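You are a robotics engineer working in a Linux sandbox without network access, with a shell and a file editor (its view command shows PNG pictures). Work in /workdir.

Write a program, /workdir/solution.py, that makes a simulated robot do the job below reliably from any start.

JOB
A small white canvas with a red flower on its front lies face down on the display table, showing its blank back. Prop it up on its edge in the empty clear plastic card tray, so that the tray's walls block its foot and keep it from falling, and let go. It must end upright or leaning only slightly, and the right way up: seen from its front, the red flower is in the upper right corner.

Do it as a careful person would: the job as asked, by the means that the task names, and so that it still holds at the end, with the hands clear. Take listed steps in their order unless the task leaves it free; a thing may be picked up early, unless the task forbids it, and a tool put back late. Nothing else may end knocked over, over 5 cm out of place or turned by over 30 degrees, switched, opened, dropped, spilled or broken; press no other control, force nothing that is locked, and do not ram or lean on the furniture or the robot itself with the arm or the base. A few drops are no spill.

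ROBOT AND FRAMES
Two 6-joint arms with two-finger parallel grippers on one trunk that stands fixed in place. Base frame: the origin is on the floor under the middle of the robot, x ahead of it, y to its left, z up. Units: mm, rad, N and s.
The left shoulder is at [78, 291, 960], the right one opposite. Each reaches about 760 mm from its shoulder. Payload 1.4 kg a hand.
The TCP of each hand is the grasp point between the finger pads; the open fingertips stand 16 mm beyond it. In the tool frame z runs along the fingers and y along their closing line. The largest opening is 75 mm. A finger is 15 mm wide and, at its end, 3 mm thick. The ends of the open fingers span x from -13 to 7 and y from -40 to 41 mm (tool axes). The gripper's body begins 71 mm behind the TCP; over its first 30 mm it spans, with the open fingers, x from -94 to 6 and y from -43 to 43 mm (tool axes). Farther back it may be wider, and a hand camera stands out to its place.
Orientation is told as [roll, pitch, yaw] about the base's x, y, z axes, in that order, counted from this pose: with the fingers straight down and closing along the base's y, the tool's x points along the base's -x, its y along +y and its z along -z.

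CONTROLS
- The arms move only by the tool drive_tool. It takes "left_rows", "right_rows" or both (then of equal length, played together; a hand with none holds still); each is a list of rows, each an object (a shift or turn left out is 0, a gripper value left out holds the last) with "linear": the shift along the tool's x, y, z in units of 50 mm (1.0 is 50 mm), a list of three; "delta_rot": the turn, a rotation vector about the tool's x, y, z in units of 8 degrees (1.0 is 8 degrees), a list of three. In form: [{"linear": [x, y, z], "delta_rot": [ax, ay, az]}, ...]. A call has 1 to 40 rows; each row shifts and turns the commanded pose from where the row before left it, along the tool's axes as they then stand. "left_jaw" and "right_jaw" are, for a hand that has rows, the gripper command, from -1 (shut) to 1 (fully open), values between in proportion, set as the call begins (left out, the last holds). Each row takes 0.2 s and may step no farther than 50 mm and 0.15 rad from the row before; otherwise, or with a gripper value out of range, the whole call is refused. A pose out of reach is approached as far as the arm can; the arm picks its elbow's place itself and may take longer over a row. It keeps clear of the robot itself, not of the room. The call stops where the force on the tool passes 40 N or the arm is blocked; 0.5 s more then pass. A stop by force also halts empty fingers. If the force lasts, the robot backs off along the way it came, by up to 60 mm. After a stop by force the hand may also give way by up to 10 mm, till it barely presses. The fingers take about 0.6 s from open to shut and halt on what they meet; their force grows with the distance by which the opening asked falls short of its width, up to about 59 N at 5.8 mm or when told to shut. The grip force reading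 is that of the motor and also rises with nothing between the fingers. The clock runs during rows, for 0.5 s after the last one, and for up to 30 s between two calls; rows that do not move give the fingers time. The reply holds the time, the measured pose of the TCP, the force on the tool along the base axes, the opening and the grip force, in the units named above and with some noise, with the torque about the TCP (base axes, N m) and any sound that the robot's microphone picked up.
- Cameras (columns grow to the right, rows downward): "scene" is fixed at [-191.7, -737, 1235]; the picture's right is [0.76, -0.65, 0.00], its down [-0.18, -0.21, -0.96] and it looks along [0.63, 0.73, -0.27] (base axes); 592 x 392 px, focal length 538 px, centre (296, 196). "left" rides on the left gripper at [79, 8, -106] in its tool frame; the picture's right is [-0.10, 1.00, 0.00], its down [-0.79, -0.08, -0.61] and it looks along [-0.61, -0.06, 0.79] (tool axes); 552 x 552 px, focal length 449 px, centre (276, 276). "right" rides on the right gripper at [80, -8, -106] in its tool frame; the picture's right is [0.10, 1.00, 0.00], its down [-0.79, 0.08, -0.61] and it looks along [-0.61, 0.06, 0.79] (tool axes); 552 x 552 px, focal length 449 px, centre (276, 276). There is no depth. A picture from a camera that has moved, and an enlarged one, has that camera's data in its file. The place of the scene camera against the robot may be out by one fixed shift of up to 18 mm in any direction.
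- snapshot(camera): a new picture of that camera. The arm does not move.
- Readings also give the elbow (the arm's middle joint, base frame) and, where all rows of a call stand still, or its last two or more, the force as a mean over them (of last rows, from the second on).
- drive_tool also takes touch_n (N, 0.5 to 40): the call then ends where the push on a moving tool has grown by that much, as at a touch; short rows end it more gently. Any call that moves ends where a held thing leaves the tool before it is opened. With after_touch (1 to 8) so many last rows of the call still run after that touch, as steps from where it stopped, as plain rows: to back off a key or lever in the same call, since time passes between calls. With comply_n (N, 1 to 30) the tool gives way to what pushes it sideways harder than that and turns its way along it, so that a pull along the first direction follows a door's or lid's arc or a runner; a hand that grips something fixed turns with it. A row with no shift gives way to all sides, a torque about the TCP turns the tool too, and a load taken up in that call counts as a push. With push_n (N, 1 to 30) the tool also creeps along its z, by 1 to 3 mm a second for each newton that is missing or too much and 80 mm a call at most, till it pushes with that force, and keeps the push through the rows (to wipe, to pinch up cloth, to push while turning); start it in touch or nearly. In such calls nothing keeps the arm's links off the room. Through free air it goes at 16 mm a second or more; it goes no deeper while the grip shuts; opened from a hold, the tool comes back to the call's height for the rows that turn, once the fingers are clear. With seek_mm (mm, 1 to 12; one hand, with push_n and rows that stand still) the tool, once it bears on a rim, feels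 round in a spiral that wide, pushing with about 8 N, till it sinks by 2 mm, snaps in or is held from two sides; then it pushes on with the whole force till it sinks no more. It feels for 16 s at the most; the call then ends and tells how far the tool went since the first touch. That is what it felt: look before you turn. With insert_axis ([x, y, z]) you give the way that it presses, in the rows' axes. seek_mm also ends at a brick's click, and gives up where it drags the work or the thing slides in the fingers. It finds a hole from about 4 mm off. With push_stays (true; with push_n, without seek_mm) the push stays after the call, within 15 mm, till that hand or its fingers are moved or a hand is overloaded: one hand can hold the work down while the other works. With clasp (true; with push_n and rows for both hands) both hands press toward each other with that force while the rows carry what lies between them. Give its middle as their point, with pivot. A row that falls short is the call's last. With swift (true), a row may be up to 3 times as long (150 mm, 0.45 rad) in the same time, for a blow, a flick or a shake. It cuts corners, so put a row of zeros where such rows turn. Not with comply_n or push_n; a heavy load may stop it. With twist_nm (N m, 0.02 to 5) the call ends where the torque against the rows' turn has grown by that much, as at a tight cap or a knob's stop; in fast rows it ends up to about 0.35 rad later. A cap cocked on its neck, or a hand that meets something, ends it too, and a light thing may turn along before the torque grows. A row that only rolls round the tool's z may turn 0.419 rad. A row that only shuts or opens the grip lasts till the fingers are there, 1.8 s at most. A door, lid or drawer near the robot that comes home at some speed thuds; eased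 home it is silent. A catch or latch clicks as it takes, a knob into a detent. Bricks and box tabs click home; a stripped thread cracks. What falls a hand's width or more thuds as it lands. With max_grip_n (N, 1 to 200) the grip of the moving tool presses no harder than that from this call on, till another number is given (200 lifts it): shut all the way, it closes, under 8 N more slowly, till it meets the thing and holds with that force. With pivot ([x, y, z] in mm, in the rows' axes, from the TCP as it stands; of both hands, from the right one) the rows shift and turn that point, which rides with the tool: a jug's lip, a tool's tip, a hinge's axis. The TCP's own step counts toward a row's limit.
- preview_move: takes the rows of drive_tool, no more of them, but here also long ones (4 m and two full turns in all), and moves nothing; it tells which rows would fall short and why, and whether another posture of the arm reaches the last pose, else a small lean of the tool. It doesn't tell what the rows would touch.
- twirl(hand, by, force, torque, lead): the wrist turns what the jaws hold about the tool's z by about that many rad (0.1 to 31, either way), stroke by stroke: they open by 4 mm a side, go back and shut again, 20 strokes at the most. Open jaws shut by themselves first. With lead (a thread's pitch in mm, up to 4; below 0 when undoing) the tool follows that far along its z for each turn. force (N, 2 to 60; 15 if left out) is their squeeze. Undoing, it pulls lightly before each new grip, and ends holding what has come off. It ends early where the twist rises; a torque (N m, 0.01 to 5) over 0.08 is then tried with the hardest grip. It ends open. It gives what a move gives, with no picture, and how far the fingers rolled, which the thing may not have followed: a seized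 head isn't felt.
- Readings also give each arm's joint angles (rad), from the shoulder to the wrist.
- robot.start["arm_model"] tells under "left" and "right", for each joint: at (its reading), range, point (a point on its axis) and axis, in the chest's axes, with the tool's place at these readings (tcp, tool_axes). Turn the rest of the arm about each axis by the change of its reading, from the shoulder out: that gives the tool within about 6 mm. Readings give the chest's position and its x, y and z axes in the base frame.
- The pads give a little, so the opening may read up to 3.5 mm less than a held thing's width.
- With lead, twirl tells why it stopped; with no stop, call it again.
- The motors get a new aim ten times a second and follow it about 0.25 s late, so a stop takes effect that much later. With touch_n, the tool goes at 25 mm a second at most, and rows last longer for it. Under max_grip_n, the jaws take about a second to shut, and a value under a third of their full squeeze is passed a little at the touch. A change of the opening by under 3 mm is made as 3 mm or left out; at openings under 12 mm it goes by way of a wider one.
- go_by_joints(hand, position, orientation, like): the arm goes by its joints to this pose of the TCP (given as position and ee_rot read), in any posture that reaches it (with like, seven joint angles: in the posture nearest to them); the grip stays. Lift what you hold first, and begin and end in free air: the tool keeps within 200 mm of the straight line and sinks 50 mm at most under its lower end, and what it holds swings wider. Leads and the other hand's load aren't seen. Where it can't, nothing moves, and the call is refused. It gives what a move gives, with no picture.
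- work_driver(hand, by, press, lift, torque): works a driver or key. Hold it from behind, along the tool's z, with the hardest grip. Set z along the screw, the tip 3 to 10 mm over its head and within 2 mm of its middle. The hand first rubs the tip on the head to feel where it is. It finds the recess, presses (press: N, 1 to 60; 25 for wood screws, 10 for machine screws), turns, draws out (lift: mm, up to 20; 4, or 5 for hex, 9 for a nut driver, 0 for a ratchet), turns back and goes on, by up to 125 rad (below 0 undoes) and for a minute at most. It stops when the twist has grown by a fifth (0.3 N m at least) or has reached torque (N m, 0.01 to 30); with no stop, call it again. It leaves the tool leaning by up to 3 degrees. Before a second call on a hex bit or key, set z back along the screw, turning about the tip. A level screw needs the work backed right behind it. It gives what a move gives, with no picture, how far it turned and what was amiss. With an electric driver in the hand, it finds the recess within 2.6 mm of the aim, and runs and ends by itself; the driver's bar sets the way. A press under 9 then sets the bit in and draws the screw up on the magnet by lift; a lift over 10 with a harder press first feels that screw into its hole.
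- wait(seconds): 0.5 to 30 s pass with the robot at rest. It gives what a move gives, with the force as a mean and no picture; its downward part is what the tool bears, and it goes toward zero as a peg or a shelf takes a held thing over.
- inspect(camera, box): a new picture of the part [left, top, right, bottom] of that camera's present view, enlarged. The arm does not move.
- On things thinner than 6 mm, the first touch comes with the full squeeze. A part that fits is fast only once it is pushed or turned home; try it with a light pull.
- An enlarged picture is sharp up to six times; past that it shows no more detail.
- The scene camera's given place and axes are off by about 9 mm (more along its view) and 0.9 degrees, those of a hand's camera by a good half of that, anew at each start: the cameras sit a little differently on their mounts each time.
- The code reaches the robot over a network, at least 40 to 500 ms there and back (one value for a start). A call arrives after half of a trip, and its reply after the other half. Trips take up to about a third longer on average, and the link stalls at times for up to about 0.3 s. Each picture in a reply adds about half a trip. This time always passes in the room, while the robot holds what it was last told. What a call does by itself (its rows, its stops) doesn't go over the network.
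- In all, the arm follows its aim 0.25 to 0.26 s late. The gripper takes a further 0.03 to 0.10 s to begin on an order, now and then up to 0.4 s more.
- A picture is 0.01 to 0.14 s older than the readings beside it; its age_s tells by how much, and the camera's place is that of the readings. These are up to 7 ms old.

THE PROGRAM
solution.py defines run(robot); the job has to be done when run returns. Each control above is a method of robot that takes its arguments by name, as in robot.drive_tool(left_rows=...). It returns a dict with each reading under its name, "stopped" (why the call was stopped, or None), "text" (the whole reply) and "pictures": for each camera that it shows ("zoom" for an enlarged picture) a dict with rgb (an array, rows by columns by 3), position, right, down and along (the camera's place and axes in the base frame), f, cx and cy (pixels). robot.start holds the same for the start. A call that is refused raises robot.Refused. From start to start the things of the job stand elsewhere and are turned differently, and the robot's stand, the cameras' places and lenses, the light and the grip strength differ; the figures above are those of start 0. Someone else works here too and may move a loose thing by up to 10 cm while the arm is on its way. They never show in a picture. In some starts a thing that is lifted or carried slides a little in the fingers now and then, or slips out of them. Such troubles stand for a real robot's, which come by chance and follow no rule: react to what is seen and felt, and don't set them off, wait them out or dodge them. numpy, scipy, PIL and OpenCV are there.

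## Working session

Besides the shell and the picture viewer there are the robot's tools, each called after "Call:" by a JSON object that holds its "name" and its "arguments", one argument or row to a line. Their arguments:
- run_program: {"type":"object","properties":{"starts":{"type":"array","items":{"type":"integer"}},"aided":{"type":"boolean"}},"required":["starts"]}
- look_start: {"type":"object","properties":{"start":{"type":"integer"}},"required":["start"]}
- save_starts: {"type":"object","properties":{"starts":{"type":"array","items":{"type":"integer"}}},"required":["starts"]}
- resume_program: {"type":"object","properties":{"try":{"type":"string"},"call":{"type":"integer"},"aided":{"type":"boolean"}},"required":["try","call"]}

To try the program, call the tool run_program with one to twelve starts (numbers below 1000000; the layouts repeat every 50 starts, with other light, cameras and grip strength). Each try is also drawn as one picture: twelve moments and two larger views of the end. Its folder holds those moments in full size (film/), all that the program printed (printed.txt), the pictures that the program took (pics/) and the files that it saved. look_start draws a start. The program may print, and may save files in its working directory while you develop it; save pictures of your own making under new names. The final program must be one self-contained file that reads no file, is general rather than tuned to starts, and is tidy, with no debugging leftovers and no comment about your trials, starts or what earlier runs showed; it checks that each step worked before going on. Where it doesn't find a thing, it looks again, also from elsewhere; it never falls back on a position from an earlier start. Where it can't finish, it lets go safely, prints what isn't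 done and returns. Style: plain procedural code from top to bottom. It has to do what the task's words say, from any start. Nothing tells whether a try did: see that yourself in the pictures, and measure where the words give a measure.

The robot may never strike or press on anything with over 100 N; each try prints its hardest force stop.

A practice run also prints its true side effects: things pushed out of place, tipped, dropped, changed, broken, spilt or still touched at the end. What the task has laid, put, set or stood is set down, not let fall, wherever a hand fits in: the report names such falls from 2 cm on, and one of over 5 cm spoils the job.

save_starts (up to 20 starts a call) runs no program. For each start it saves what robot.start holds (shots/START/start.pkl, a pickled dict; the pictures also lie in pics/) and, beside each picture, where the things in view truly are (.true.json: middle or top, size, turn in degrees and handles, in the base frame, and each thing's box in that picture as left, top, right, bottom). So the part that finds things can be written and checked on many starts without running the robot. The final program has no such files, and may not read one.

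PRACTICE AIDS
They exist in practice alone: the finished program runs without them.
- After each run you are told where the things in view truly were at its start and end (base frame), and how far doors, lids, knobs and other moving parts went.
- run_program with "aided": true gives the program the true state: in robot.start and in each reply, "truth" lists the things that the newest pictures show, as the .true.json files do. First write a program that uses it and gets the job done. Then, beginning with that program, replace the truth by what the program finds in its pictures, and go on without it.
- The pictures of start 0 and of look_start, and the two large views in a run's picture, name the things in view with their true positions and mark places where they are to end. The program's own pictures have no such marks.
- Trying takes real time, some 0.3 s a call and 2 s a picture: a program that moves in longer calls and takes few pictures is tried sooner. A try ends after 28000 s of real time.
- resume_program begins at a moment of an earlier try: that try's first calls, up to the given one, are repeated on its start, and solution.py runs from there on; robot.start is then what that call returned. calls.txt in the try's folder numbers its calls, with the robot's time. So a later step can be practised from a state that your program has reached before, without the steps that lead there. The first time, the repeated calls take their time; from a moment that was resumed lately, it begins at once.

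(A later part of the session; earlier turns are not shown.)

```bash
cd /workdir/dev; cat parts/a_geometry.py parts/b_arms.py
```

```text
"""Stand the face-down flower canvas upright in the clear card tray.

The left hand draws the canvas part way over the table's edge and then watches with its camera.
The right hand takes the canvas by its faces, stands it up, takes it again from above and sets it
into the tray. Lengths are in mm. A pose is a 4 x 4 matrix. The canvas's axes are x along its
width, y out of its front and z to the top of the picture; the tray's are x along it and y
toward its tall wall.
"""
import itertools
from types import SimpleNamespace

import cv2
import numpy as np
from scipy.ndimage import gaussian_filter1d
from scipy.spatial.transform import Rotation

X, Y, Z = np.eye(3)
TABLE = 740.0
HALF = np.array([54.0, 12.5, 61.0])
CANVAS_BOXES = [[(-53.7, -12.3, -60.7), (53.7, 9.3, 60.7)]]
FLOWER_ANGLE = -15.0
TRAY_FLOOR = 2.5
OVER_WALL = 115.0
TRAY_BOXES = [[(-59.1, -30.2, 1.3), (59.1, 30.2, 1.3)],
              [(-59.1, 29.7, 2), (59.1, 29.7, 89.5)],
              [(-59.1, -29.7, 2), (59.1, -29.7, 21.5)],
              [(-58.6, -28.3, 2), (-58.6, 28.3, 59.7)],
              [(58.6, -28.3, 2), (58.6, 28.3, 59.7)]]
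TIP_ANGLE = 12.0
OVER_EDGE = 20.0
HAND_HULL = [*itertools.product((-15, 9), (-17, 17), [18]), *itertools.product((-96, 10), (-45, 45), (-71, -200))]
FINGER_HULL = np.array([*itertools.product((-6, 8), (36, 43), [18]), *itertools.product((-62, 8), (36, 66), [-71])])
OPEN_HAND_HULLS = FINGER_HULL, FINGER_HULL * [1, -1, 1], [*itertools.product((-96, 10), (-60, 60), (-69, -90))]
CANVAS_HULL = (HALF + 2) * list(itertools.product((-1, 1), repeat=3))
FINGERTIP = np.array([0.0, 0.0, 16.0])
CAMERA_TO_FINGERS = 130.0
JOINTS = [0, 1, 3, 4, 5, 6]
JOINT_LAG = np.array([3.3, 13, 7.5, 7, 4.5, 4.5]) / 1000
JOINT_GIVE = np.array([10, 10, 10, 54, 54, 54]) / 1e6
LOAD_SAG = np.array([0, -6, -4, -13, 0, 0]) / 1000
PROFILE_STEP = 0.35


class Setback(Exception):
    """A step did not work out; the job goes on from a fresh look."""


class Slide(Setback):
    """The canvas has slid far in the fingers."""


# Geometry

def unit(v):
    return v / (np.linalg.norm(v, axis=-1, keepdims=True) + 1e-12)


def turn(vector):
    return cv2.Rodrigues(np.asarray(vector, float))[0]


def turn_of(R):
    return Rotation.from_matrix(R).as_rotvec()


def about(axis, degrees):
    return turn(np.radians(degrees) * axis)


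def heading_of(v):
    return np.degrees(np.arctan2(v[1], v[0]))


def pose(R=np.eye(3), position=(0, 0, 0)):
    T = np.eye(4)
    T[:3, :3], T[:3, 3] = R, position
    return T


def rot(T):
    return T[:3, :3]


def at(T, local=(0, 0, 0)):
    return np.asarray(local, float) @ rot(T).T + T[:3, 3]


def moved(T, shift):
    return pose(rot(T), at(T) + shift)


def inverse(T):
    return np.linalg.inv(T)


def between(A, B, share):
    R = turn(share * turn_of(rot(B) @ rot(A).T)) @ rot(A)
    return pose(R, at(A) + share * (at(B) - at(A)))


def apart(A, B):
    """Distance in mm and angle in degrees between two poses."""
    return np.linalg.norm(at(A) - at(B)), np.degrees(np.linalg.norm(turn_of(rot(A) @ rot(B).T)))


def close(A, B, mm, degrees):
    distance, angle = apart(A, B)
    return distance <= mm and angle <= degrees


def pointing(heading, dip):
    """Tool axes with the fingers along a heading, dipped below level, closing sideways."""
    return about(Z, heading) @ about(Y, 90 + dip)


def height(canvas):
    """How far the canvas's lowest corner is above the table."""
    return at(canvas)[2] - np.abs(rot(canvas)[2]) @ HALF - TABLE


def at_height(canvas, clearance):
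    return moved(canvas, (clearance - height(canvas)) * Z)


def inset(thing, edge):
    """How far a pose lies in from the table's edge."""
    return at(inverse(edge) @ thing)[0]


def lies(canvas):
    return abs(canvas[2, 1]) > 0.7


def at_rest(canvas):
    """The canvas set squarely on the table on the face that is most nearly down."""
    up = rot(canvas)[:, np.abs(rot(canvas)[2]).argmax()]
    axis = np.cross(up * np.sign(up[2]), Z)
    R = turn(unit(axis) * np.arcsin(np.linalg.norm(axis))) @ rot(canvas)
    return at_height(pose(R, at(canvas)), 0)


# Arms

def make_arm(robot, name):
    start = robot.start
    model = {key: np.array(value, float) for key, value in start['arm_model'][name].items()}
    arm = SimpleNamespace(
        robot=robot, name=name, chest=pose(np.array(start['chest axes']).T, start['chest position']),
        axes=unit(model['axis'][JOINTS]), points=model['point'][JOINTS], home=model['at'][JOINTS],
        limits=model['range'][JOINTS].T, tool=pose(model['tool_axes'].T, model['tcp']),
        sag=np.zeros(6), lean=np.zeros(6), tilt=np.eye(3), offset=np.zeros(3), grip=None)
    upper, fore = unit(np.diff(arm.points[1:4], axis=0))
    arm.straight = arm.home[2] - np.arccos(upper @ fore)
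    take_readings(arm, start)
    arm.aim = arm.q.copy()
    arm.lens = start['pictures'][name]
    arm.camera = inverse(forward(arm, arm.q)[0]) @ camera_pose(arm.lens)
    seat_camera(arm)
    return arm


def take_readings(arm, reply):
    arm.q = np.array(reply[arm.name + '_joint angles'], float)[JOINTS]
    arm.width = reply[arm.name + '_width']


def forward(arm, q):
    """The tool's pose by the motors at the joint angles q, and the joints' axes and places."""
    R, t = rot(arm.chest), at(arm.chest)
    axes, points = [], []
    for axis, point, change in zip(arm.axes, arm.points, q - arm.home):
        axes.append(R @ axis)
        points.append(R @ point + t)
        R = R @ turn(axis * change)
        t = points[-1] - R @ point
    return pose(R, t) @ arm.tool, np.array(axes), np.array(points)


def hand(arm):
    """The tool's pose, corrected by what the cameras have shown."""
    T = forward(arm, arm.q)[0]
    return pose(arm.tilt @ rot(T), at(T) + arm.offset)


def correct(arm, true_hand):
    T = forward(arm, arm.q)[0]
    arm.tilt, arm.offset = rot(true_hand) @ rot(T).T, at(true_hand) - at(T)


def solve(arm, goal):
    """Joint angles for a tool pose, and the degrees to spare there (negative if out of reach)."""
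    R, position = arm.tilt.T @ rot(goal), at(goal) - arm.offset
    lowest, highest = arm.limits.copy()
    lowest[2] = arm.straight + 0.2
    answers = []
    for q in (np.array([0.5, 1.0, 1.3, 0.0, 1.57, 0.0]), arm.q):
        for _ in range(40):
            T, axes, points = forward(arm, q)
            error = np.r_[(position - at(T)) / 200, turn_of(R @ rot(T).T)]
            J = np.hstack([np.cross(axes, at(T) - points) / 200, axes])
            step = np.linalg.solve(J @ J.T + 1e-3 * np.eye(6), J @ error)
            before, q = q, np.clip(q + step * min(1, 0.4 / (np.abs(step).max() + 1e-9)), lowest, highest)
            if np.abs(q - before).max() < 1e-4:
                break
        spare = np.minimum(q - lowest, highest - q) * [1, 1, 0.4, 1, 1, 1]
        answers.append((q, np.degrees(spare.min() - np.linalg.norm(error))))
        if answers[-1][1] > -10:
            break
    return max(answers, key=lambda answer: answer[1])


def easiest(arm, options, poses_of, wanted=5):
    """The first option whose poses all leave the joints room, or else the best one in reach."""
    best, most = None, 0
    for option in options:
        spare = 90
        for goal in poses_of(option):
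            spare = min(spare, solve(arm, goal)[1])
            if spare <= most:
                break
        if spare >= wanted:
            return option
        if spare > most:
            best, most = option, spare
    if best is None:
        raise Setback(f'the work is out of reach of the {arm.name} arm')
    return best


def drive(arm, rows, jaw=None, **limits):
    if jaw is not None:
        limits[arm.name + '_jaw'] = jaw
    for first in range(0, len(rows), 40):
        reply = arm.robot.drive_tool(**{arm.name + '_rows': rows[first:first + 40]}, **limits)
        take_readings(arm, reply)
        if reply['stopped'] or 'out of reach' in reply['text']:
            arm.aim, arm.lean = arm.q.copy(), np.zeros(6)
            raise Setback(reply['stopped'] or f'the {arm.name} arm fell short')


def open_to(arm, width, **limits):
    drive(arm, [{}] * 2, jaw=width / 37.5 - 1, **limits)


def rows_to(arm, aim, pace):
    """Rows that take the commanded joint angles straight to a new aim."""
    aim, count = np.clip(aim, *(arm.limits + [[0.01], [-0.01]])), 1
    while True:
        path = [forward(arm, angles)[0] for angles in np.linspace(arm.aim, aim, count + 1)]
        steps = [inverse(A) @ B for A, B in zip(path, path[1:])]
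        if all(close(step, pose(), pace, min(0.3 * pace, 8)) for step in steps):
            break
        count += 1 + count // 4
    arm.aim = aim
    return [{'linear': (at(step) / 50).tolist(), 'delta_rot': (turn_of(rot(step)) / np.radians(8)).tolist()}
            for step in steps if not close(step, pose(), 0.01, 0.01)]


def go(arm, *goals, pace=25, free=True, push=(0, 0, 0)):
    """Move through tool poses, aiming each soft joint past its goal by its friction, its sag and any push in N."""
    answers = [solve(arm, goal) for goal in goals]
    if min(spare for _, spare in answers) < -3:
        raise Setback(f'a pose is out of reach of the {arm.name} arm')
    T, axes, points = forward(arm, arm.q)
    lean = JOINT_GIVE * (np.cross(axes, at(T, FINGERTIP) - points) @ push)
    sag = arm.sag + (0 if arm.grip is None else LOAD_SAG)
    rows, q = [], arm.q
    for wanted, _ in answers:
        way = np.sign(wanted - q) * (np.abs(wanted - q) > 0.2 * JOINT_LAG)
        taut = np.where(way, q + sag + way * JOINT_LAG, arm.aim - arm.lean) + lean
        rows += rows_to(arm, taut, 25) + rows_to(arm, taut + wanted - q, pace)
        q, arm.lean = wanted, lean
    drive(arm, rows + [{}])
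    if free:
        arm.sag = np.clip(arm.sag + 0.3 * np.abs(way) * (q - arm.q), -0.03, 0.03)


def settle(arm, *goals, pace=25, within=3.0):
    """Move, then repeat the last pose till the readings agree with it."""
    go(arm, *goals, pace=pace)
    for _ in range(4):
        if close(hand(arm), goals[-1], within, 1.2):
            break
        go(arm, goals[-1], pace=pace)
```

```bash
cd /workdir/dev; cat parts/c_vision.py
```

```text
# Pictures

def camera_pose(picture):
    return pose(np.array([picture['right'], picture['down'], picture['along']]).T, picture['position'])


def view_of(arm, picture):
    """A picture from a hand's camera, with the outlines of what that hand hides in it."""
    view = SimpleNamespace(rgb=np.asarray(picture['rgb']), pose=hand(arm) @ arm.camera, f=picture['f'],
                           centre=np.array([picture['cx'], picture['cy']]))
    view.blind = [outline(view, at(hand(arm), hull)) for hull in OPEN_HAND_HULLS]
    return view


def fingertip_ray(view, tip):
    """The ray, in the camera's axes, to the point of a dark finger that stands up into the picture near a given place."""
    left, top = (project(view, tip) - 70).astype(int)
    window = cv2.GaussianBlur(view.rgb[top:top + 140, left:left + 140].mean(2), (0, 0), 1)
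    dark = window < 0.75 * np.median(window[:50])
    labels = cv2.connectedComponents(dark.astype(np.uint8))[1]
    rows, columns = np.nonzero(labels == np.bincount(labels[-1], dark[-1]).argmax())
    point = left + columns[rows < rows.min() + 4].mean() + 0.5, top + rows.min()
    return unit(np.r_[point - view.centre, view.f])


def seat_camera(arm):
    """Correct the camera's place on the hand by where it shows the two open fingertips."""
    view, tips = view_of(arm, arm.lens), np.array([[6, -39.4, 15], [6, 39.4, 15]])
    rays = [rot(arm.camera) @ fingertip_ray(view, tip) for tip in at(hand(arm), tips)]
    across = np.array([np.eye(3) - np.outer(ray, ray) for ray in rays])
    place = np.linalg.solve(across.sum(0), np.einsum('kij,kj->i', across, tips))
    if np.linalg.norm(place - at(arm.camera)) < 28 and np.abs(across[0] @ (place - tips[0])).max() < 2:
        arm.camera = pose(rot(arm.camera), place)


def look(arm):
    return view_of(arm, arm.robot.snapshot(camera=arm.name)['pictures'][arm.name])


def look_closely(arm, target, radius):
    """An enlarged picture of what lies within a radius of a point."""
    whole = view_of(arm, arm.lens)
    size = len(whole.rgb)
    half = min(whole.f * radius / np.linalg.norm(target - at(whole.pose)), size / 2)
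    middle = np.clip(project(whole, target), half, size - half)
    box = np.round(np.r_[middle - half, middle + half]).astype(int).tolist()
    return view_of(arm, arm.robot.inspect(camera=arm.name, box=box)['pictures']['zoom'])


def viewpoint(arm, target, distance, heading, down, off_axis):
    """The tool pose from which its camera sees a target some degrees off its axis, midway between the fingers."""
    ray = pointing(heading, down)[:, 2]
    R = pointing(heading, down + np.degrees(np.arccos(arm.camera[2, 2])) - off_axis)
    return pose(R, target - distance * ray - R @ (at(arm.camera) * [1, 1 - distance / CAMERA_TO_FINGERS, 1]))


def project(view, points):
    local = (points - at(view.pose)) @ rot(view.pose)
    return view.centre + view.f * local[..., :2] / np.maximum(local[..., 2:], 1.0)


def sample(view, image, points):
    pixels = (project(view, points) - 0.5).reshape(len(points), -1, 2).astype(np.float32)
    values = cv2.remap(image, pixels, None, cv2.INTER_LINEAR, borderMode=cv2.BORDER_CONSTANT, borderValue=[np.nan] * 4)
    return values.reshape(points.shape[:-1] + image.shape[2:])


def channels(view, where, blur, hidden=None):
    """Log brightness, greenness and warmth, blurred by so many mm at a point; blank on the hand and a hidden body."""
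    r, g, b = np.log(view.rgb.astype(np.float32) + 10).transpose(2, 0, 1)
    pixels = blur * view.f / np.linalg.norm(where - at(view.pose))
    image = cv2.GaussianBlur(np.dstack([(r + g + b) / 3, g - 0.75 * r - 0.25 * b, r - b]), (0, 0), max(0.6, pixels))
    for shape in view.blind + ([] if hidden is None else [outline(view, hidden)]):
        image[cv2.fillConvexPoly(np.zeros(r.shape, np.uint8), shape, 1) > 0] = np.nan
    return image


def outline(view, corners):
    return cv2.convexHull(project(view, corners).astype(np.int32))


def hides(view, corners, point):
    return cv2.pointPolygonTest(outline(view, corners), project(view, point).tolist(), False) > 0


def edge_pieces(boxes, length):
    """The edges of boxes cut into pieces: middle, half of the piece, and the two faces' normals."""
    pieces = []
    for (low, high), k in itertools.product(np.array(boxes, float), range(3)):
        i, j = (k + 1) % 3, (k + 2) % 3
        count = round((high[k] - low[k]) / length)
        axes = np.eye(3)
        for side_i, side_j, n in itertools.product((-1, 1), (-1, 1), range(count)):
            where = np.zeros(3)
            where[[i, j, k]] = (side_i + 1) / 2, (side_j + 1) / 2, (n + 0.5) / count
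            pieces.append([low + where * (high - low), axes[k] * (high[k] - low[k]) / count / 2,
                           side_i * axes[i], side_j * axes[j]])
    return np.array(pieces)


CANVAS = edge_pieces(CANVAS_BOXES, 16)
TRAY = np.array([piece for piece in edge_pieces(TRAY_BOXES, 20) if piece[0, 2] != 2])


def seen_pieces(view, model, T, inner):
    """The model's outline in a view, with or without its inner edges, and the way across each piece."""
    middle, half, first, second = (model @ rot(T).T).transpose(1, 0, 2)
    middle = middle + at(T)
    ray = unit(middle - at(view.pose))
    facing = ((first * ray).sum(1) < 0).astype(int) + ((second * ray).sum(1) < 0)
    across = np.cross(half, ray)
    keep = (facing >= 1 if inner else facing == 1) & (np.linalg.norm(across, axis=1) > 2)
    across = unit(across) * np.sign((across * (first + second)).sum(1))[:, None]
    return middle[keep], half[keep], across[keep]


def search(view, model, feature, poses, reach, gap, count):
    """Slide poses over the table; give those whose outlines have most of the feature inside and least outside."""
    steps = np.arange(-reach, reach + 1, 5.0)
    shifts = np.stack(np.meshgrid(steps, steps, [0.0]), -1).reshape(-1, 3)
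    scores = []
    for T in poses:
        middle, _, across = seen_pieces(view, model, T, False)
        points = shifts[:, None] + middle
        contrast = sample(view, feature, points - gap * across) - sample(view, feature, points + gap * across)
        scores.append(np.nan_to_num(np.clip(contrast, -1, 1)).mean(1))
    scores, found = np.array(scores), []
    for _ in range(count):
        k, i = np.unravel_index(scores.argmax(), scores.shape)
        found.append(moved(poses[k], shifts[i]))
        alike = [apart(T, poses[k])[1] < 20 for T in poses]
        scores[np.ix_(alike, np.linalg.norm(shifts - shifts[i], axis=1) < 15)] = -1
    return found


def edge_strength(view, image, model, T, reach):
    """How much of an edge the picture shows at each offset across each piece of the model."""
    middle, half, across = seen_pieces(view, model, T, model is CANVAS)
    count = round(reach / PROFILE_STEP) + 1
    offsets = np.arange(-count, count + 1) * PROFILE_STEP
    points = (middle[:, None, None] + offsets[:, None, None] * across[:, None, None]
              + np.linspace(-0.9, 0.9, 24)[:, None] * half[:, None, None])
    profile = sample(view, image, points).mean(2)
    slope = np.nan_to_num(profile[:, :-2] - profile[:, 2:])
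    if model is CANVAS:
        strength = np.linalg.norm(slope, axis=2) / 0.06
    else:
        energy = np.minimum((slope[..., 0] / 0.01) ** 2, 40) + np.clip(slope[..., 1] / 0.003, 0, 3) ** 2
        strength = np.sqrt(gaussian_filter1d(energy, 1 / PROFILE_STEP, axis=1, mode='nearest')) / 4
    return middle, across, offsets[1:-1], strength


def stepped(T, step):
    return pose(turn(np.radians(step[3:])) @ rot(T), at(T) + step[:3])


def leeway_axes(guess, leeway):
    """A leeway, told in mm and then degrees (along the guess, across it, up), as six steps in the base's axes."""
    return np.kron(np.eye(2), about(Z, heading_of(rot(guess)[:, 0]))) * leeway


def refine(view, image, model, guess, leeway, start=None):
    """Fit the model's edges to the picture's within a leeway of a guess; from a start, if one is known more closely."""
    axes = leeway_axes(guess, leeway)
    T, prior = guess if start is None else start, inverse(axes @ axes.T)
    for spread in (4, 4, 2.5, 1.5, 1, 0.7, 0.7)[0 if start is None else 2:]:
        middle, across, offsets, strength = edge_strength(view, image, model, T, 3 * spread + 3)
        before, after = np.roll(strength, 1, 1), np.roll(strength, -1, 1)
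        peaks = (strength >= before) * (strength > after) * np.minimum(strength, 1) ** 2
        peaks[:, [0, -1]] = 0
        curve = np.minimum(before - 2 * strength + after, -1e-6)
        places = offsets + PROFILE_STEP * np.clip(0.5 * (before - after) / curve, -0.5, 0.5)
        J = np.hstack([across, np.radians(np.cross(middle - at(T), across))])
        drift = np.r_[at(T) - at(guess), np.degrees(turn_of(rot(T) @ rot(guess).T))]
        step = np.zeros(6)
        for _ in range(6):
            near = peaks * np.exp(-0.5 * ((places - (J @ step)[:, None]) / spread) ** 2)
            total = near.sum(1)
            weight = total / (total + 0.15) / spread ** 2
            aim = (near * places).sum(1) / (total + 1e-9)
            step = np.linalg.solve((J.T * weight) @ J + prior, J.T @ (weight * aim) - prior @ drift)
        T = stepped(T, step)
    _, _, offsets, strength = edge_strength(view, image, model, T, 8)
    on_edge = np.abs(offsets) < 0.8
    energy = strength ** 2 + 0.003
    contrast = energy[:, on_edge].mean(1) / np.quantile(energy, 0.6, axis=1)
    clearness = np.log(0.3 + 0.7 * contrast).clip(max=2)[strength[:, on_edge].any(1)]
    return T, clearness.sum() / max(len(clearness), 0.6 * len(strength)) - 0.01 * drift @ prior @ drift


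def best_fit(view, model, guesses, leeway, hidden=None):
    """The best fit from several guesses and its score: near 0 for none, 2 for clear edges all round."""
    image = channels(view, at(guesses[0]), 0.3, hidden)
    return max((refine(view, image, model, guess, leeway) for guess in guesses), key=lambda fit: fit[1])


def fit_canvas(view, guess, leeway, hidden=None):
    """The best fit of the canvas near one guess, picked from many poses within the leeway, and its score."""
    image = channels(view, at(guess), 0.3, hidden)
    middle, across, offsets, strength = edge_strength(view, image, CANVAS, guess, 3 * max(leeway))
    reward = gaussian_filter1d(np.minimum(strength, 1), 1 / PROFILE_STEP, axis=1)
    reward -= gaussian_filter1d(reward, 6 / PROFILE_STEP, axis=1)
    draws = np.random.default_rng(0).normal(size=(60000, 6)) * np.linspace(0.2, 1.2, 60000)[:, None]
    steps = draws @ leeway_axes(guess, leeway).T
    shifts = steps @ np.hstack([across, np.radians(np.cross(middle - at(guess), across))]).T
    index = np.clip((shifts - offsets[0]) / PROFILE_STEP + 0.5, 0, len(offsets) - 1).astype(int)
    totals = reward[np.arange(len(reward)), index].sum(1)
    fits = []
    for _ in range(20):
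        best = totals.argmax()
        fits.append(refine(view, image, CANVAS, guess, leeway, stepped(guess, steps[best])))
        totals[np.abs(shifts - shifts[best]).max(1) < 4] = -np.inf
    return max(fits, key=lambda fit: fit[1])


def find_canvas(view, around, reach, lying):
    """The best fit of a canvas that lies, or stands, within reach of a point, and its score."""
    image = channels(view, around, 2.8)
    pale = (image[..., 0] + 0.5 * image[..., 2]) / 0.25
    poses = [at_rest(pose(about(Z, angle) @ about(X, -90 * lying), around)) for angle in range(-88, 90, 8)]
    guesses = search(view, CANVAS, pale, poses, reach, 7, 6)
    if lying:
        guesses += [guess @ pose(about(Y, 90)) for guess in guesses]
    return best_fit(view, CANVAS, guesses, [50, 50, 25, 4, 4, 30])


def tray_guesses(view, around, reach, hidden):
    """Poses in which the clear tray would account for a patch that is greener, or brighter, than the cloth round it."""
    fine, wide = channels(view, around, 1.6, hidden), channels(view, around, 4)
    busy = cv2.GaussianBlur(np.abs(fine - wide) @ np.float32([1 / 0.12, 1 / 0.03, 1 / 0.04]), (5, 5), 3)
    tint = np.where(busy < 1, fine[..., 1] / 0.015, np.float32(np.nan))
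    sheen = np.where(busy < 2, fine[..., 0] / 0.05, np.float32(np.nan))
    poses = [pose(about(Z, angle), [*around[:2], TABLE]) for angle in range(0, 360, 8)]
    return search(view, TRAY, tint, poses, reach, 4, 8) + search(view, TRAY, sheen, poses, reach, 4, 4)


def find_table_edge(view, canvas, guess, reach, swing):
    """The table's edge in front of the canvas, a mild step in smooth cloth, as a pose with x pointing onto the table."""
    depths, along = np.arange(-reach - 10, reach + 10, 0.5), np.arange(-240, 240, 3.0)
    image = channels(view, at(canvas), 0.6, at(canvas, CANVAS_HULL))
    beside = guess @ pose(position=at(inverse(guess) @ canvas) * Y)
    best, most = None, 0.18
    for angle in np.arange(-swing, swing + 0.1, 0.5):
        line = beside @ pose(about(Z, angle))
        rows = sample(view, image, at(line, depths[:, None, None] * X + along[:, None] * Y))
        jump = np.nan_to_num(rows[:-6] - rows[6:]).reshape(len(depths) - 6, -1, 16, 3)
        size = np.linalg.norm(np.clip(jump / [0.06, 0.03, 0.03], -2, 2).mean(2), axis=2)
        size = np.minimum(size, 1) + 0.2 * size
        mild = np.abs(jump[..., 0]).mean(2) < 0.5
        scores = gaussian_filter1d(((size - gaussian_filter1d(size, 24, axis=0)) * mild).mean(1), 2)
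        scores[depths[3:-3] > inset(canvas, line) - 5] = 0
        if scores.max() > most:
            best, most = line @ pose(position=depths[scores.argmax() + 3] * X), scores.max()
    return best


def by_flower(view, canvas):
    """The canvas's pose as the red flower shows it; None if the face toward the camera has no flower."""
    if rot(canvas)[:, 1] @ (at(view.pose) - at(canvas)) < 0:
        canvas = canvas @ pose(about(Z, 180))
    x, z = np.meshgrid(np.arange(-50, 51, 2.0), np.arange(-56, 57, 2.0))
    points = np.dstack([x, np.full(x.shape, HALF[1]), z])
    colours = sample(view, channels(view, at(canvas), 1.0), at(canvas, points))
    colours -= np.nanmedian(colours, axis=(0, 1))
    red = (colours[..., 1] < -0.3) & (colours[..., 2] > 0.4)
    if red.mean() < 0.04:
        return None
    angle = np.degrees(np.arctan2(x[red].mean(), z[red].mean())) - FLOWER_ANGLE
    return canvas @ pose(about(Y, 90 * round(angle / 90)))


def alike(canvas, model):
    """Of the four poses in which the canvas has the same outline, the one nearest to a given one."""
    poses = [canvas] + [canvas @ pose(about(axis, 180)) for axis in (X, Y, Z)]
    return min(poses, key=lambda T: apart(T, model)[1])
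```

```bash
cd /workdir/dev; sed -n 1,330p parts/d_job.py
```

```text
# Finding things

def match(arm, view, seen, known):
    """Correct the arm's pose, and its view's, so that a thing seen comes to lie where it is known to be."""
    correct(arm, known @ inverse(seen) @ hand(arm))
    view.pose = hand(arm) @ arm.camera


def level(arm, view, canvas):
    """Take a resting canvas as the measure of what is level and where the table is."""
    rest = at_rest(canvas)
    drift = at(rest @ inverse(canvas) @ hand(arm)) - at(hand(arm))
    rest = moved(rest, -drift * [1, 1, 0])
    match(arm, view, canvas, rest)
    return rest


def find_again(view, canvas, reach):
    """A resting canvas where it was, unless it shows more clearly somewhere else within reach."""
    seen, score = fit_canvas(view, canvas, [18, 18, 10, 3, 3, 5])
    elsewhere, score_there = find_canvas(view, at(canvas), reach, lies(canvas))
    if score_there > score + (0.1 if lies(canvas) else 0.35):
        seen, score = elsewhere, score_there
    if score < 1.3:
        raise Setback('the canvas was not where it had been seen')
    return alike(seen, canvas)


def both_ways(tray):
    """A tray's pose set flat on the table, and the same turned half round."""
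    return [pose(about(Z, heading_of(rot(tray)[:, 0]) + angle), [*at(tray)[:2], TABLE]) for angle in (0, 180)]


def find_tray(arm, view, around, reach, canvas, known, within):
    """The tray's pose, if it shows clearly, or at least shows near where it is known to be."""
    leeway, hidden = [30, 30, 2, 0.8, 0.8, 30], at(canvas, CANVAS_HULL)
    places = [] if known is None else both_ways(known)

    def is_near(tray):
        return any(close(tray, place, within, 12) for place in places)

    guesses = tray_guesses(view, around, reach, hidden) + places
    rough, _ = best_fit(view, TRAY, guesses, leeway, hidden)
    zoom = look_closely(arm, at(rough) + 35 * Z, 125)
    tray, score = best_fit(zoom, TRAY, both_ways(rough) + guesses, leeway, hidden)
    if score < 0.9 or hides(view, hidden, at(tray) + 45 * Z):
        if known is None:
            return None
        zoom = look_closely(arm, at(known) + 35 * Z, 125)
        tray, score = best_fit(zoom, TRAY, list(filter(is_near, both_ways(tray) + guesses)), leeway, hidden)
        if score < 0.5 or not is_near(tray):
            return None
    return pose(rot(both_ways(tray)[0]), at(tray))


def park(arm):
    arm.tilt, arm.offset = np.eye(3), np.zeros(3)
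    go(arm, pose(pointing(0, 70), [380, 350 if arm.name == 'left' else -350, 1000]), pace=40)


def look_over(arm, scene, target):
    """Whether the arm's camera shows the canvas, the table's edge and the tray; if so, they go into the scene."""
    view = look(arm)
    canvas, score = find_canvas(view, target, 220, True)
    if score < 1.85:
        canvas, score = max((canvas, score), find_canvas(view, target, 220, False), key=lambda fit: fit[1])
    if score < 1.68:
        return False
    canvas = level(arm, view, canvas)
    edge = find_table_edge(view, canvas, pose(position=[at(canvas)[0] - 100, 0, TABLE]), 100, 15)
    tray = find_tray(arm, view, target - 30 * Y, 190, canvas, scene.tray, 45)
    if edge is None or tray is None:
        return False
    shown = by_flower(view, canvas)
    away = -Z if lies(canvas) else at(canvas) - at(view.pose)
    front = rot(canvas)[:, 1] * np.sign(rot(canvas)[:, 1] @ away)
    top = rot(canvas)[:, 2] * np.sign(rot(canvas)[:, 2] @ (scene.top if lies(canvas) else Z))
    scene.canvas = pose(np.array([np.cross(front, top), front, top]).T, at(canvas)) if shown is None else at_rest(shown)
    scene.edge, scene.tray = edge, tray
    return True


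def survey(left, right, scene):
    """Look over the table from one place after another."""
    park(left)
    for arm, heading, x, y in ((right, 30, 630, -35), (right, 20, 700, -70), (left, -30, 680, -30),
                               (right, 5, 640, -180), (left, -10, 640, 100)):
        target = np.array([x, y, TABLE])
        options = [viewpoint(arm, target, distance, heading, down, 15) for distance in (450, 490) for down in (50, 45, 40)]
        go(arm, easiest(arm, options, lambda goal: [goal], 3), pace=40)
        found = look_over(arm, scene, target)
        park(arm)
        if found:
            return
    raise Setback('the canvas and the tray were not found')


def near_side(scene):
    """The sign of the canvas's own x on the side that is toward the robot."""
    along = rot(scene.canvas)[:, 0] @ rot(scene.edge)[:, 0]
    if (abs(along) if lies(scene.canvas) else scene.canvas[2, 2]) < 0.7:
        raise Setback('the canvas is turned so that it cannot be set upright')
    return -np.sign(along)


# Drawing the canvas over the table's edge

def look_from_near(arm, scene):
    for _ in range(3):
        target = at(scene.canvas)
        options = [viewpoint(arm, target, distance, heading, down, 12)
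                   for heading in (-10, -20, -30) for down in (30, 22) for distance in (270, 320)]
        go(arm, easiest(arm, options, lambda goal: [goal]))
        view = look(arm)
        scene.canvas = level(arm, view, find_again(view, scene.canvas, 120))
        if np.linalg.norm(at(scene.canvas) - target) < 35:
            break
    edge = find_table_edge(view, scene.canvas, scene.edge, 45, 7)
    if edge is None:
        raise Setback("the table's edge was not seen")
    scene.edge = edge


def hooked_pose(arm, scene, beyond):
    """The shut fingers hooked over the canvas's far edge, steep enough for the camera to clear the table, or None."""
    canvas, inward, leftward = scene.canvas, rot(scene.edge)[:, 0], rot(scene.edge)[:, 1]
    dips = np.interp(inset(canvas, scene.edge), (45, 62), (25, 31)) + np.array([10, 5, 0])

    def hooked(option):
        aside, dip, swing = option
        local, way = aside * leftward @ rot(canvas), inward @ rot(canvas)
        across = np.min((HALF - local * np.sign(way)) / (np.abs(way) + 1e-9))
        far = at(canvas) + aside * leftward + (across + beyond) * inward + HALF[1] * Z
        R = pointing(heading_of(inward) + swing, dip)
        depth = min(13, 20 * np.tan(np.radians(dip)))
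        return pose(R, far + depth / np.sin(np.radians(dip)) * R[:, 2] - R @ (FINGERTIP + 7 * X))

    def poses(option):
        return [moved(hooked(option), 5 * inward + rise * Z) for rise in (0, 35)]

    try:
        return hooked(easiest(arm, itertools.product((12, 24), dips, (0, -10, -20)), poses, 3))
    except Setback:
        return None


def pull(arm, hooked, distance, inward):
    """Draw the canvas toward the robot by its far edge. Tell whether the fingers got down behind it."""
    behind = moved(hooked, 5 * inward)
    open_to(arm, 0, max_grip_n=10)
    go(arm, moved(behind, 60 * Z - 50 * inward))
    settle(arm, moved(behind, 35 * Z))
    go(arm, behind, pace=10, free=False)
    got_down = at(hand(arm))[2] < at(behind)[2] + 7
    drawn = moved(hooked, -distance * inward)
    go(arm, drawn, pace=6, free=False)
    go(arm, moved(drawn, 6 * inward + 12 * Z), moved(drawn, 60 * Z), pace=12)
    open_to(arm, 75)
    return got_down


def drag(arm, scene, dips):
    """Stroke the canvas toward the robot with a finger pressed on it. On its side, the hand reaches farther."""
    inward, depth = rot(scene.edge)[:, 0], inset(scene.canvas, scene.edge)
    farthest = np.clip(104 - depth, -10, 35)

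    def touching(dip, nearer, swing):
        R = pointing(heading_of(inward) + swing, dip) @ about(Z, -95)
        return pose(R, at(scene.canvas) + rot(scene.edge) @ [farthest - nearer, 6, HALF[1] - 5] - R @ FINGERTIP)

    options = [(dip, nearer, swing) for nearer in (0, 15, 30) for dip in dips for swing in (-15, -22)]
    dip, nearer, swing = easiest(arm, options, lambda option: [moved(touching(*option), 35 * Z)], 3)
    start = touching(dip, nearer, swing)
    end = moved(start, -min(farthest - nearer + 50, depth - OVER_EDGE) * inward)
    open_to(arm, 0, max_grip_n=10)
    go(arm, moved(start, 65 * Z - 40 * inward), moved(start, 35 * Z))
    go(arm, start, pace=8, free=False)
    go(arm, start, pace=8, free=False, push=-5 * Z - 1.5 * inward)
    go(arm, end, pace=5, free=False, push=-5 * Z - 4 * inward)
    go(arm, moved(end, 35 * Z), moved(end, 65 * Z - 30 * inward), pace=12, free=False)
    open_to(arm, 75)


def draw_over_edge(arm, scene):
    """Draw the canvas in strokes till it juts out. Each stroke that falls short corrects the next."""
    look_from_near(arm, scene)
    slack, beyond, dips = 5.0, 0.0, [26, 51, 31, 23]
    for stroke in range(30):
        before, inward = inset(scene.canvas, scene.edge), rot(scene.edge)[:, 0]
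        wanted = min(before - OVER_EDGE, 40)
        if wanted < (5 if stroke < 5 else 9):
            return
        hooked = hooked_pose(arm, scene, beyond) if before < 62 else None
        if hooked is None:
            drag(arm, scene, dips)
            look_from_near(arm, scene)
            if before - inset(scene.canvas, scene.edge) < 10:
                dips = dips[1:] + dips[:1]
            continue
        got_down = pull(arm, hooked, wanted + slack + beyond, inward)
        scene.canvas = moved(scene.canvas, -wanted * inward)
        look_from_near(arm, scene)
        short = wanted - before + inset(scene.canvas, scene.edge)
        if short < wanted + 3 and got_down:
            slack = np.clip(slack + min(0.7 * short, 9), 0, 22)
        elif 4 < short < wanted + 3:
            beyond = min(beyond + 8, 24)
    raise Setback("the canvas did not come over the table's edge")


# Watching from the side

def start_watching(arm, scene):
    """Post the camera to the left, where it sees the work between the open fingers, and take the scene as it shows it."""
    before_tray = at(scene.tray) + min(0, 45 - inset(scene.tray, scene.edge)) * rot(scene.edge)[:, 0]
    target = (2 * at(standing_spot(scene)) + at(scene.tray) + before_tray) / 4 + 50 * Z
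    headings = sorted((-68, -62, -56, -50), key=lambda heading: abs(about(Z, heading)[:, 0] @ rot(scene.tray)[:, 0]))
    options = [viewpoint(arm, target, distance, heading, down, 9)
               for heading in headings for down in (24, 20) for distance in (530, 490)]
    go(arm, moved(hand(arm), max(0, 930 - at(hand(arm))[2]) * Z), easiest(arm, options, lambda goal: [goal]))
    view = look(arm)
    canvas = find_again(view, scene.canvas, 120)
    zoom = look_closely(arm, at(canvas), 110)
    canvas = level(arm, zoom, best_fit(zoom, CANVAS, [canvas], [20, 20, 20, 4, 4, 4])[0])
    if not close(canvas, scene.canvas, 45, 10):
        raise Setback('the canvas was not where it had been seen')
    view.pose = zoom.pose
    scene.canvas, scene.edge = canvas, canvas @ inverse(scene.canvas) @ scene.edge
    tray = find_tray(arm, view, at(scene.tray), 130, canvas, scene.tray, 45)
    if tray is not None:
        scene.tray = tray


def see_resting(watcher, canvas, leeway):
    """The canvas where it is believed to rest, and the picture of it."""
    view = look_closely(watcher, at(canvas), 120)
    seen, score = fit_canvas(view, canvas, leeway)
    if score < 1.3:
        raise Setback('the canvas was not where it had been seen')
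    return seen, view


def held(arm):
    return hand(arm) @ arm.grip


def carry(arm, *goals, **manner):
    go(arm, *[goal @ inverse(arm.grip) for goal in goals], **manner)
    if arm.width < 15:
        raise Setback('the canvas slipped out of the fingers')


def slid(arm, angle, drop):
    """Where the held canvas would be after swinging down about the pads and sinking between them."""
    swings = [hand(arm) @ pose(about(Y, way * angle)) @ arm.grip for way in (-1, 1)]
    return moved(min(swings, key=lambda canvas: at(canvas)[2]), -drop * Z)


def see_held(arm, watcher, surely=True):
    """See the held canvas. It can slide only along the pads; the rest of the difference corrects the arm's pose."""
    view = look_closely(watcher, at(held(arm)), 130)
    hidden, leeway = at(hand(arm), HAND_HULL), [5, 4, 9, 2, 5, 2.5]
    fits = [fit_canvas(view, held(arm), leeway, hidden)]
    if fits[0][1] < 1.6 or not surely:
        fits.append(fit_canvas(view, held(arm), [12, 10, 14, 4, 9, 5], hidden))
    if max(score for _, score in fits) < 1.5:
        fits += [fit_canvas(view, slid(arm, angle, drop), leeway, hidden) for angle in (0, 12, 24, 36) for drop in (15, 35)]
    canvas, score = max(fits, key=lambda fit: fit[1] + 0.1 * (fit is fits[0]))
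    if score < 1.2:
        raise Setback('the canvas was not seen in the hand')
    seen = inverse(hand(arm)) @ canvas
    arm.grip = pose(turn(Y * turn_of(rot(seen) @ rot(arm.grip).T)) @ rot(arm.grip), at(seen) * [1, 0, 1])
    correct(arm, canvas @ inverse(arm.grip))
    return view


def check_hold(arm, watcher):
    see_held(arm, watcher)
    sunk = at(inverse(arm.grip))[2] - at(inverse(arm.first_grip))[2]
    if sunk > 16 or apart(arm.grip, arm.first_grip)[1] > 13:
        raise Slide('the canvas slid in the fingers')


def hold_at(arm, watcher, goal, within):
    for _ in range(4):
        settle(arm, goal @ inverse(arm.grip), pace=15, within=max(2.5, within / 2))
        see_held(arm, watcher)
        if close(held(arm), goal, within, 2.5):
            break


# Standing the canvas up

def corner_grip(side, dip, depth, drop):
    """The canvas's pose in a hand that holds it by its faces, near an upper corner."""
    return inverse(pose(pointing(90 + 90 * side, dip), [side * (HALF[0] - depth), 0, HALF[2] - drop]))


def backed(tool, distance):
    return tool @ pose(position=-distance * Z)


def shut_on_canvas(arm, grip):
    open_to(arm, 0, max_grip_n=35)
    drive(arm, [{}] * 2)
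    if not 18 < arm.width < 29:
        raise Setback('the fingers did not get the canvas')
    arm.grip = arm.first_grip = grip


def standing_spot(scene):
    """Where the canvas is to stand on the table: where it is, but well in from the edge."""
    if not lies(scene.canvas):
        return scene.canvas
    heading = heading_of(rot(scene.canvas)[:, 0])
    shift = (50 - inset(scene.canvas, scene.edge)) * rot(scene.edge)[:, 0] + 6 * rot(scene.canvas)[:, 2]
    return at_rest(pose(about(Z, heading), at(scene.canvas) + shift))


def take_bearings(arm, watcher, scene, outlooks):
    """Look at the canvas with both cameras, so that the arm's pose comes to agree with the watcher's."""
    ways = [(moved(outlook, 70 * Z), outlook) for outlook in outlooks]
    go(arm, *easiest(arm, ways, list, 3), pace=30)
    view = look(arm)
    seen = find_again(view, scene.canvas, 60)
    watched, _ = see_resting(watcher, scene.canvas, [8, 8, 4, 4, 3, 5])
    if not close(seen, scene.canvas, 50, 12) or not close(watched, scene.canvas, 8, 4):
        raise Setback('the canvas was not where it had been seen')
```

```bash
cd /workdir/dev; sed -n 331,600p parts/d_job.py
```

```text
    match(arm, view, seen, scene.canvas)


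def pick_up(arm, watcher, scene):
    """Take the lying canvas by its faces where it juts out."""
    canvas, edge, inward = scene.canvas, scene.edge, rot(scene.edge)[:, 0]

    def grasp(dip):
        tool = canvas @ inverse(corner_grip(scene.side, dip, 15, 35))
        return moved(tool, (-4 - inset(tool @ pose(position=16 * Z), edge)) * inward)

    def poses(dip):
        standing = scene.spot @ inverse(canvas) @ grasp(dip)
        return [grasp(dip), backed(grasp(dip), 50), standing, moved(standing, 30 * Z)]

    tool = grasp(easiest(arm, sorted(range(-30, 36, 5), key=lambda dip: abs(dip - 12)), poses))
    outlooks = [moved(tool @ pose(position=[50, 0, -back]), 75 * Z) for back in (80, 65, 50, 35)]
    take_bearings(arm, watcher, scene, outlooks)
    go(arm, moved(backed(tool, 60), 30 * Z), backed(tool, 55), pace=20)
    open_to(arm, 60)
    settle(arm, backed(tool, 20), pace=12, within=3.5)
    open_to(arm, 37)
    go(arm, tool, pace=8, free=False)
    shut_on_canvas(arm, inverse(tool) @ canvas)


def set_down(arm, watcher, goal):
    """Lower the held canvas till it rests at a pose."""
    for press in (4, 9):
        carry(arm, moved(goal, -press * Z), pace=8, free=False)
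        see_held(arm, watcher)
        gap = height(held(arm)) - height(goal)
        if gap < 2.5:
            return
    if gap > 8:
        raise Setback('the canvas did not come down')


def carry_to_spot(arm, scene):
    canvas = held(arm)
    clearance = 20 if close(moved(canvas, -height(canvas) * Z), scene.spot, 50, 180) else OVER_WALL
    carry(arm, *[at_height(between(canvas, scene.spot, share), clearance) for share in np.linspace(0, 1, 5)], pace=15)


def stand_on_spot(arm, watcher, scene):
    hold_at(arm, watcher, at_height(scene.spot, 12), 6)
    set_down(arm, watcher, scene.spot)
    scene.canvas = at_rest(held(arm))


def stand_up(arm, watcher, scene):
    """Roll the lying canvas onto its lower edge. If the flower then shows it upside down, lay it back."""
    lying, spot = held(arm), scene.spot
    path = [at_height(pose(rot(between(lying, spot, share)), at(between(lying, spot, share ** 0.5))), clearance)
            for share, clearance in ((0.01, 14), (0.12, 24), (0.3, 32), (0.5, 32), (0.75, 32), (1, 32))]
    carry(arm, *path, pace=15)
    arm.tilt = np.eye(3)
    shown = by_flower(see_held(arm, watcher, surely=False), held(arm))
    if shown is not None and shown[2, 2] < 0.7:
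        scene.top = -rot(lying)[:, 2]
        carry(arm, *path[::-1], pace=15)
        carry(arm, lying, pace=8, free=False)
        release(arm)
        raise Setback('the canvas came up the wrong way round')
    stand_on_spot(arm, watcher, scene)


def reach_round(arm, watcher, scene, grip):
    """Bring the open fingers round a canvas that stands free."""
    tool = scene.canvas @ inverse(grip)
    outlooks = [viewpoint(arm, at(scene.canvas), distance, heading, down, 12)
                for heading in (30, 20) for down in (20, 12) for distance in (280, 320)]
    take_bearings(arm, watcher, scene, outlooks)
    go(arm, moved(backed(tool, 110), 30 * Z))
    settle(arm, backed(tool, 70), pace=15)
    go(arm, tool, pace=10, free=False)


def shift_grip(arm, scene, grip):
    """With the fingers loosely round the standing canvas, slide the hand to another grip."""
    holding, tool = hand(arm), scene.canvas @ inverse(grip)
    arm.grip = None
    open_to(arm, 52)
    settle(arm, *[between(holding, tool, share) for share in (0.25, 0.5, 0.75, 1)], pace=12, within=4)


# Setting the canvas into the tray

def seat(tray, end, lean, yaw):
    """The canvas in the tray, one way round or the other, leaning toward the tall wall and turned by some degrees."""
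    R = rot(tray) @ about(Z, 180 * end + yaw) @ about(X, lean if end else -lean)
    foot = min(abs(yaw) / 2 - 5, -43.5 * np.sin(np.radians(lean)))
    return at_height(pose(R, at(tray) + HALF[2] * R[:, 2] + foot * rot(tray)[:, 1]), TRAY_FLOOR)


def tipped(goal, side, angle, shift, clearance):
    """A seated pose raised, tipped about its near lower corner and shifted away from the near wall."""
    corner = pose(position=HALF * [side, 0, -1])
    risen = pose(position=0.7 * (clearance - height(goal)) * Z - side * shift * X)
    return at_height(goal @ risen @ corner @ pose(about(Y, side * angle)) @ inverse(corner), clearance)


def crossing(scene, goal, clearance=OVER_WALL):
    """Where the canvas comes over the tray's tall wall: near the table's edge, away from what stands behind."""
    back = scene.side * rot(goal)[:, 0]
    shift = np.clip(inset(goal, scene.edge) - 55, 0, 100) * max(0, -back @ rot(scene.edge)[:, 0])
    return tipped(goal, scene.side, TIP_ANGLE, -shift, clearance)


def placing_grips(scene):
    """Grips for the way into the tray, the best first: steeper where the hand has to pass over the tray's neighbours."""
    if abs(rot(scene.tray)[:, 0] @ rot(scene.edge)[:, 0]) < 0.65:
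        return [corner_grip(scene.side, dip, depth, 20) for dip in (50, 45, 40, 35) for depth in (48, 35)]
    return [corner_grip(scene.side, dip, depth, 32) for depth in (48, 35) for dip in (25, 20, 30, 15, 35)]


def plan_placing(arm, scene, grips, starts=(), wanted=3):
    """Choose a seat in the tray, and one of the grips, with which the arm gets the canvas there."""
    options = itertools.product((0, 1), (0, -4, 4, -8, 8, 11, 14), (0, -3, 3, -6, 6, -9, 9), range(len(grips)))
    options = sorted(options, key=lambda option: option[1] ** 2 / 6 + abs(option[2]) + 1.5 * option[3])

    def poses(option):
        goal = seat(scene.tray, *option[:3])
        stages = [goal, tipped(goal, scene.side, TIP_ANGLE, 9, 72), crossing(scene, goal), *starts]
        return [stage @ inverse(grips[option[3]]) for stage in stages]

    option = easiest(arm, options, poses, wanted)
    return seat(scene.tray, *option[:3]), grips[option[3]]


def in_tray(canvas, tray):
    """Whether both lower corners of the canvas are down between the tray's walls."""
    corners = at(inverse(tray) @ canvas, HALF * [[-1, 0, -1], [1, 0, -1]])
    return bool((np.abs(corners) < [75, 27, 52]).all())


def bring_over_tray(arm, watcher, scene):
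    """Carry the canvas over the tray's tall wall, look at the tray once more, and give the seat in it."""
    for _ in range(3):
        lifted = at_height(held(arm), OVER_WALL)
        goal, _ = plan_placing(arm, scene, [arm.grip])
        carry(arm, *[between(lifted, crossing(scene, goal), share) for share in np.linspace(0, 1, 5)], pace=20)
        check_hold(arm, watcher)
        tray = find_tray(watcher, look(watcher), at(scene.tray), 130, held(arm), scene.tray, 20)
        if tray is None:
            break
        before, scene.tray = scene.tray, tray
        if close(tray, before, 20, 6):
            return plan_placing(arm, scene, [arm.grip])[0]
    raise Setback('the tray was not where it had been seen')


def set_into_tray(arm, watcher, scene):
    """Dip the near corner in, draw it against the near wall so that the far corner clears, and lower the canvas."""
    for angle, clearance in (0, 25), (0, 55), (TIP_ANGLE, OVER_WALL):
        carry(arm, tipped(scene.canvas, scene.side, angle, 0, clearance), pace=15)
        check_hold(arm, watcher)
    dipping = [(TIP_ANGLE, 9, 45)]
    drawing = [(TIP_ANGLE, 6, 44), (TIP_ANGLE, -8, 44)]
    righting = [(0, -10, 42), (0, -8, 34)]
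    for _ in range(5):
        goal = bring_over_tray(arm, watcher, scene)
        hold_at(arm, watcher, crossing(scene, goal), 8)
        carry(arm, crossing(scene, goal, 76), pace=12)
        hold_at(arm, watcher, tipped(goal, scene.side, TIP_ANGLE, 9, 72), 4)
        for stages in dipping, drawing, righting:
            carry(arm, *[tipped(goal, scene.side, *stage) for stage in stages], pace=6, free=False)
            see_held(arm, watcher)
        if in_tray(held(arm), scene.tray):
            goal = tipped(goal, scene.side, 0, -2, TRAY_FLOOR)
            carry(arm, at_height(goal, 14), pace=8, free=False)
            see_held(arm, watcher)
            set_down(arm, watcher, goal)
            scene.canvas = at_height(held(arm), TRAY_FLOOR)
            release(arm)
            return
    raise Setback('the canvas did not go into the tray')


def place(arm, watcher, scene, grip):
    """Set the standing canvas into the tray. If it slides in the fingers, stand it back and take a fresh grip."""
    for _ in range(5):
        shut_on_canvas(arm, inverse(hand(arm)) @ scene.canvas)
        try:
            return set_into_tray(arm, watcher, scene)
        except Slide as slide:
            print(f'Setback: {slide}.')
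        carry_to_spot(arm, scene)
        stand_on_spot(arm, watcher, scene)
        shift_grip(arm, scene, grip)
    raise Setback('the canvas kept sliding in the fingers')


def release(arm):
    """Open the fingers a little and draw them off along their pads."""
    holding = hand(arm)
    up = Z - holding[2, 1] * rot(holding)[:, 1]
    clear = moved(backed(holding, 60), 40 * up)
    arm.grip = None
    open_to(arm, 42)
    go(arm, moved(backed(holding, 12), 12 * up), clear, pace=10, free=False)
    go(arm, moved(clear, 35 * Z - 70 * X if up[2] > 0.5 else 100 * Z))


def is_done(scene):
    return scene.canvas[2, 2] > 0.94 and in_tray(scene.canvas, scene.tray) and height(scene.canvas) < 12


def check_result(watcher, scene):
    scene.canvas, view = see_resting(watcher, scene.canvas, [8, 10, 4, 8, 3, 5])
    shown = by_flower(view, scene.canvas)
    scene.canvas = scene.canvas if shown is None else shown
    tray = find_tray(watcher, look(watcher), at(scene.tray), 130, scene.canvas, scene.tray, 20)
    scene.tray = scene.tray if tray is None else tray
    if not is_done(scene):
        raise Setback('the canvas was not seen upright in the tray')


# The job

def do_job(left, right, scene):
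    survey(left, right, scene)
    if is_done(scene):
        return
    scene.side = near_side(scene)
    if lies(scene.canvas):
        draw_over_edge(left, scene)
    start_watching(left, scene)
    scene.spot = standing_spot(scene)
    starts = scene.spot, tipped(scene.spot, scene.side, TIP_ANGLE, 0, OVER_WALL)
    _, grip = plan_placing(right, scene, placing_grips(scene), starts, 7)
    if lies(scene.canvas):
        pick_up(right, left, scene)
        stand_up(right, left, scene)
        shift_grip(right, scene, grip)
    else:
        reach_round(right, left, scene, grip)
    place(right, left, scene, grip)
    park(right)
    check_result(left, scene)


def let_go(arm, scene):
    """Stand a held canvas back on the table, free the hand and take it away."""
    try:
        if arm.grip is not None and arm.width > 18:
            carry_to_spot(arm, scene)
            carry(arm, moved(scene.spot, -8 * Z), pace=8, free=False)
        if arm.grip is not None or at(hand(arm))[2] < 930:
            release(arm)
    except Setback as setback:
        print(f'Setback while letting go: {setback}.')
    arm.grip = None
    open_to(arm, 75)
    park(arm)


def run(robot):
    left, right = make_arm(robot, 'left'), make_arm(robot, 'right')
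    scene = SimpleNamespace(top=Y, tray=None)
    for _ in range(5):
        try:
            do_job(left, right, scene)
            print('Done: the canvas stands upright in the tray.')
            return
        except Setback as setback:
            print(f'Setback: {setback}.')
        let_go(right, scene)
        let_go(left, scene)
    print('Not done: the canvas does not stand upright in the tray.')
```

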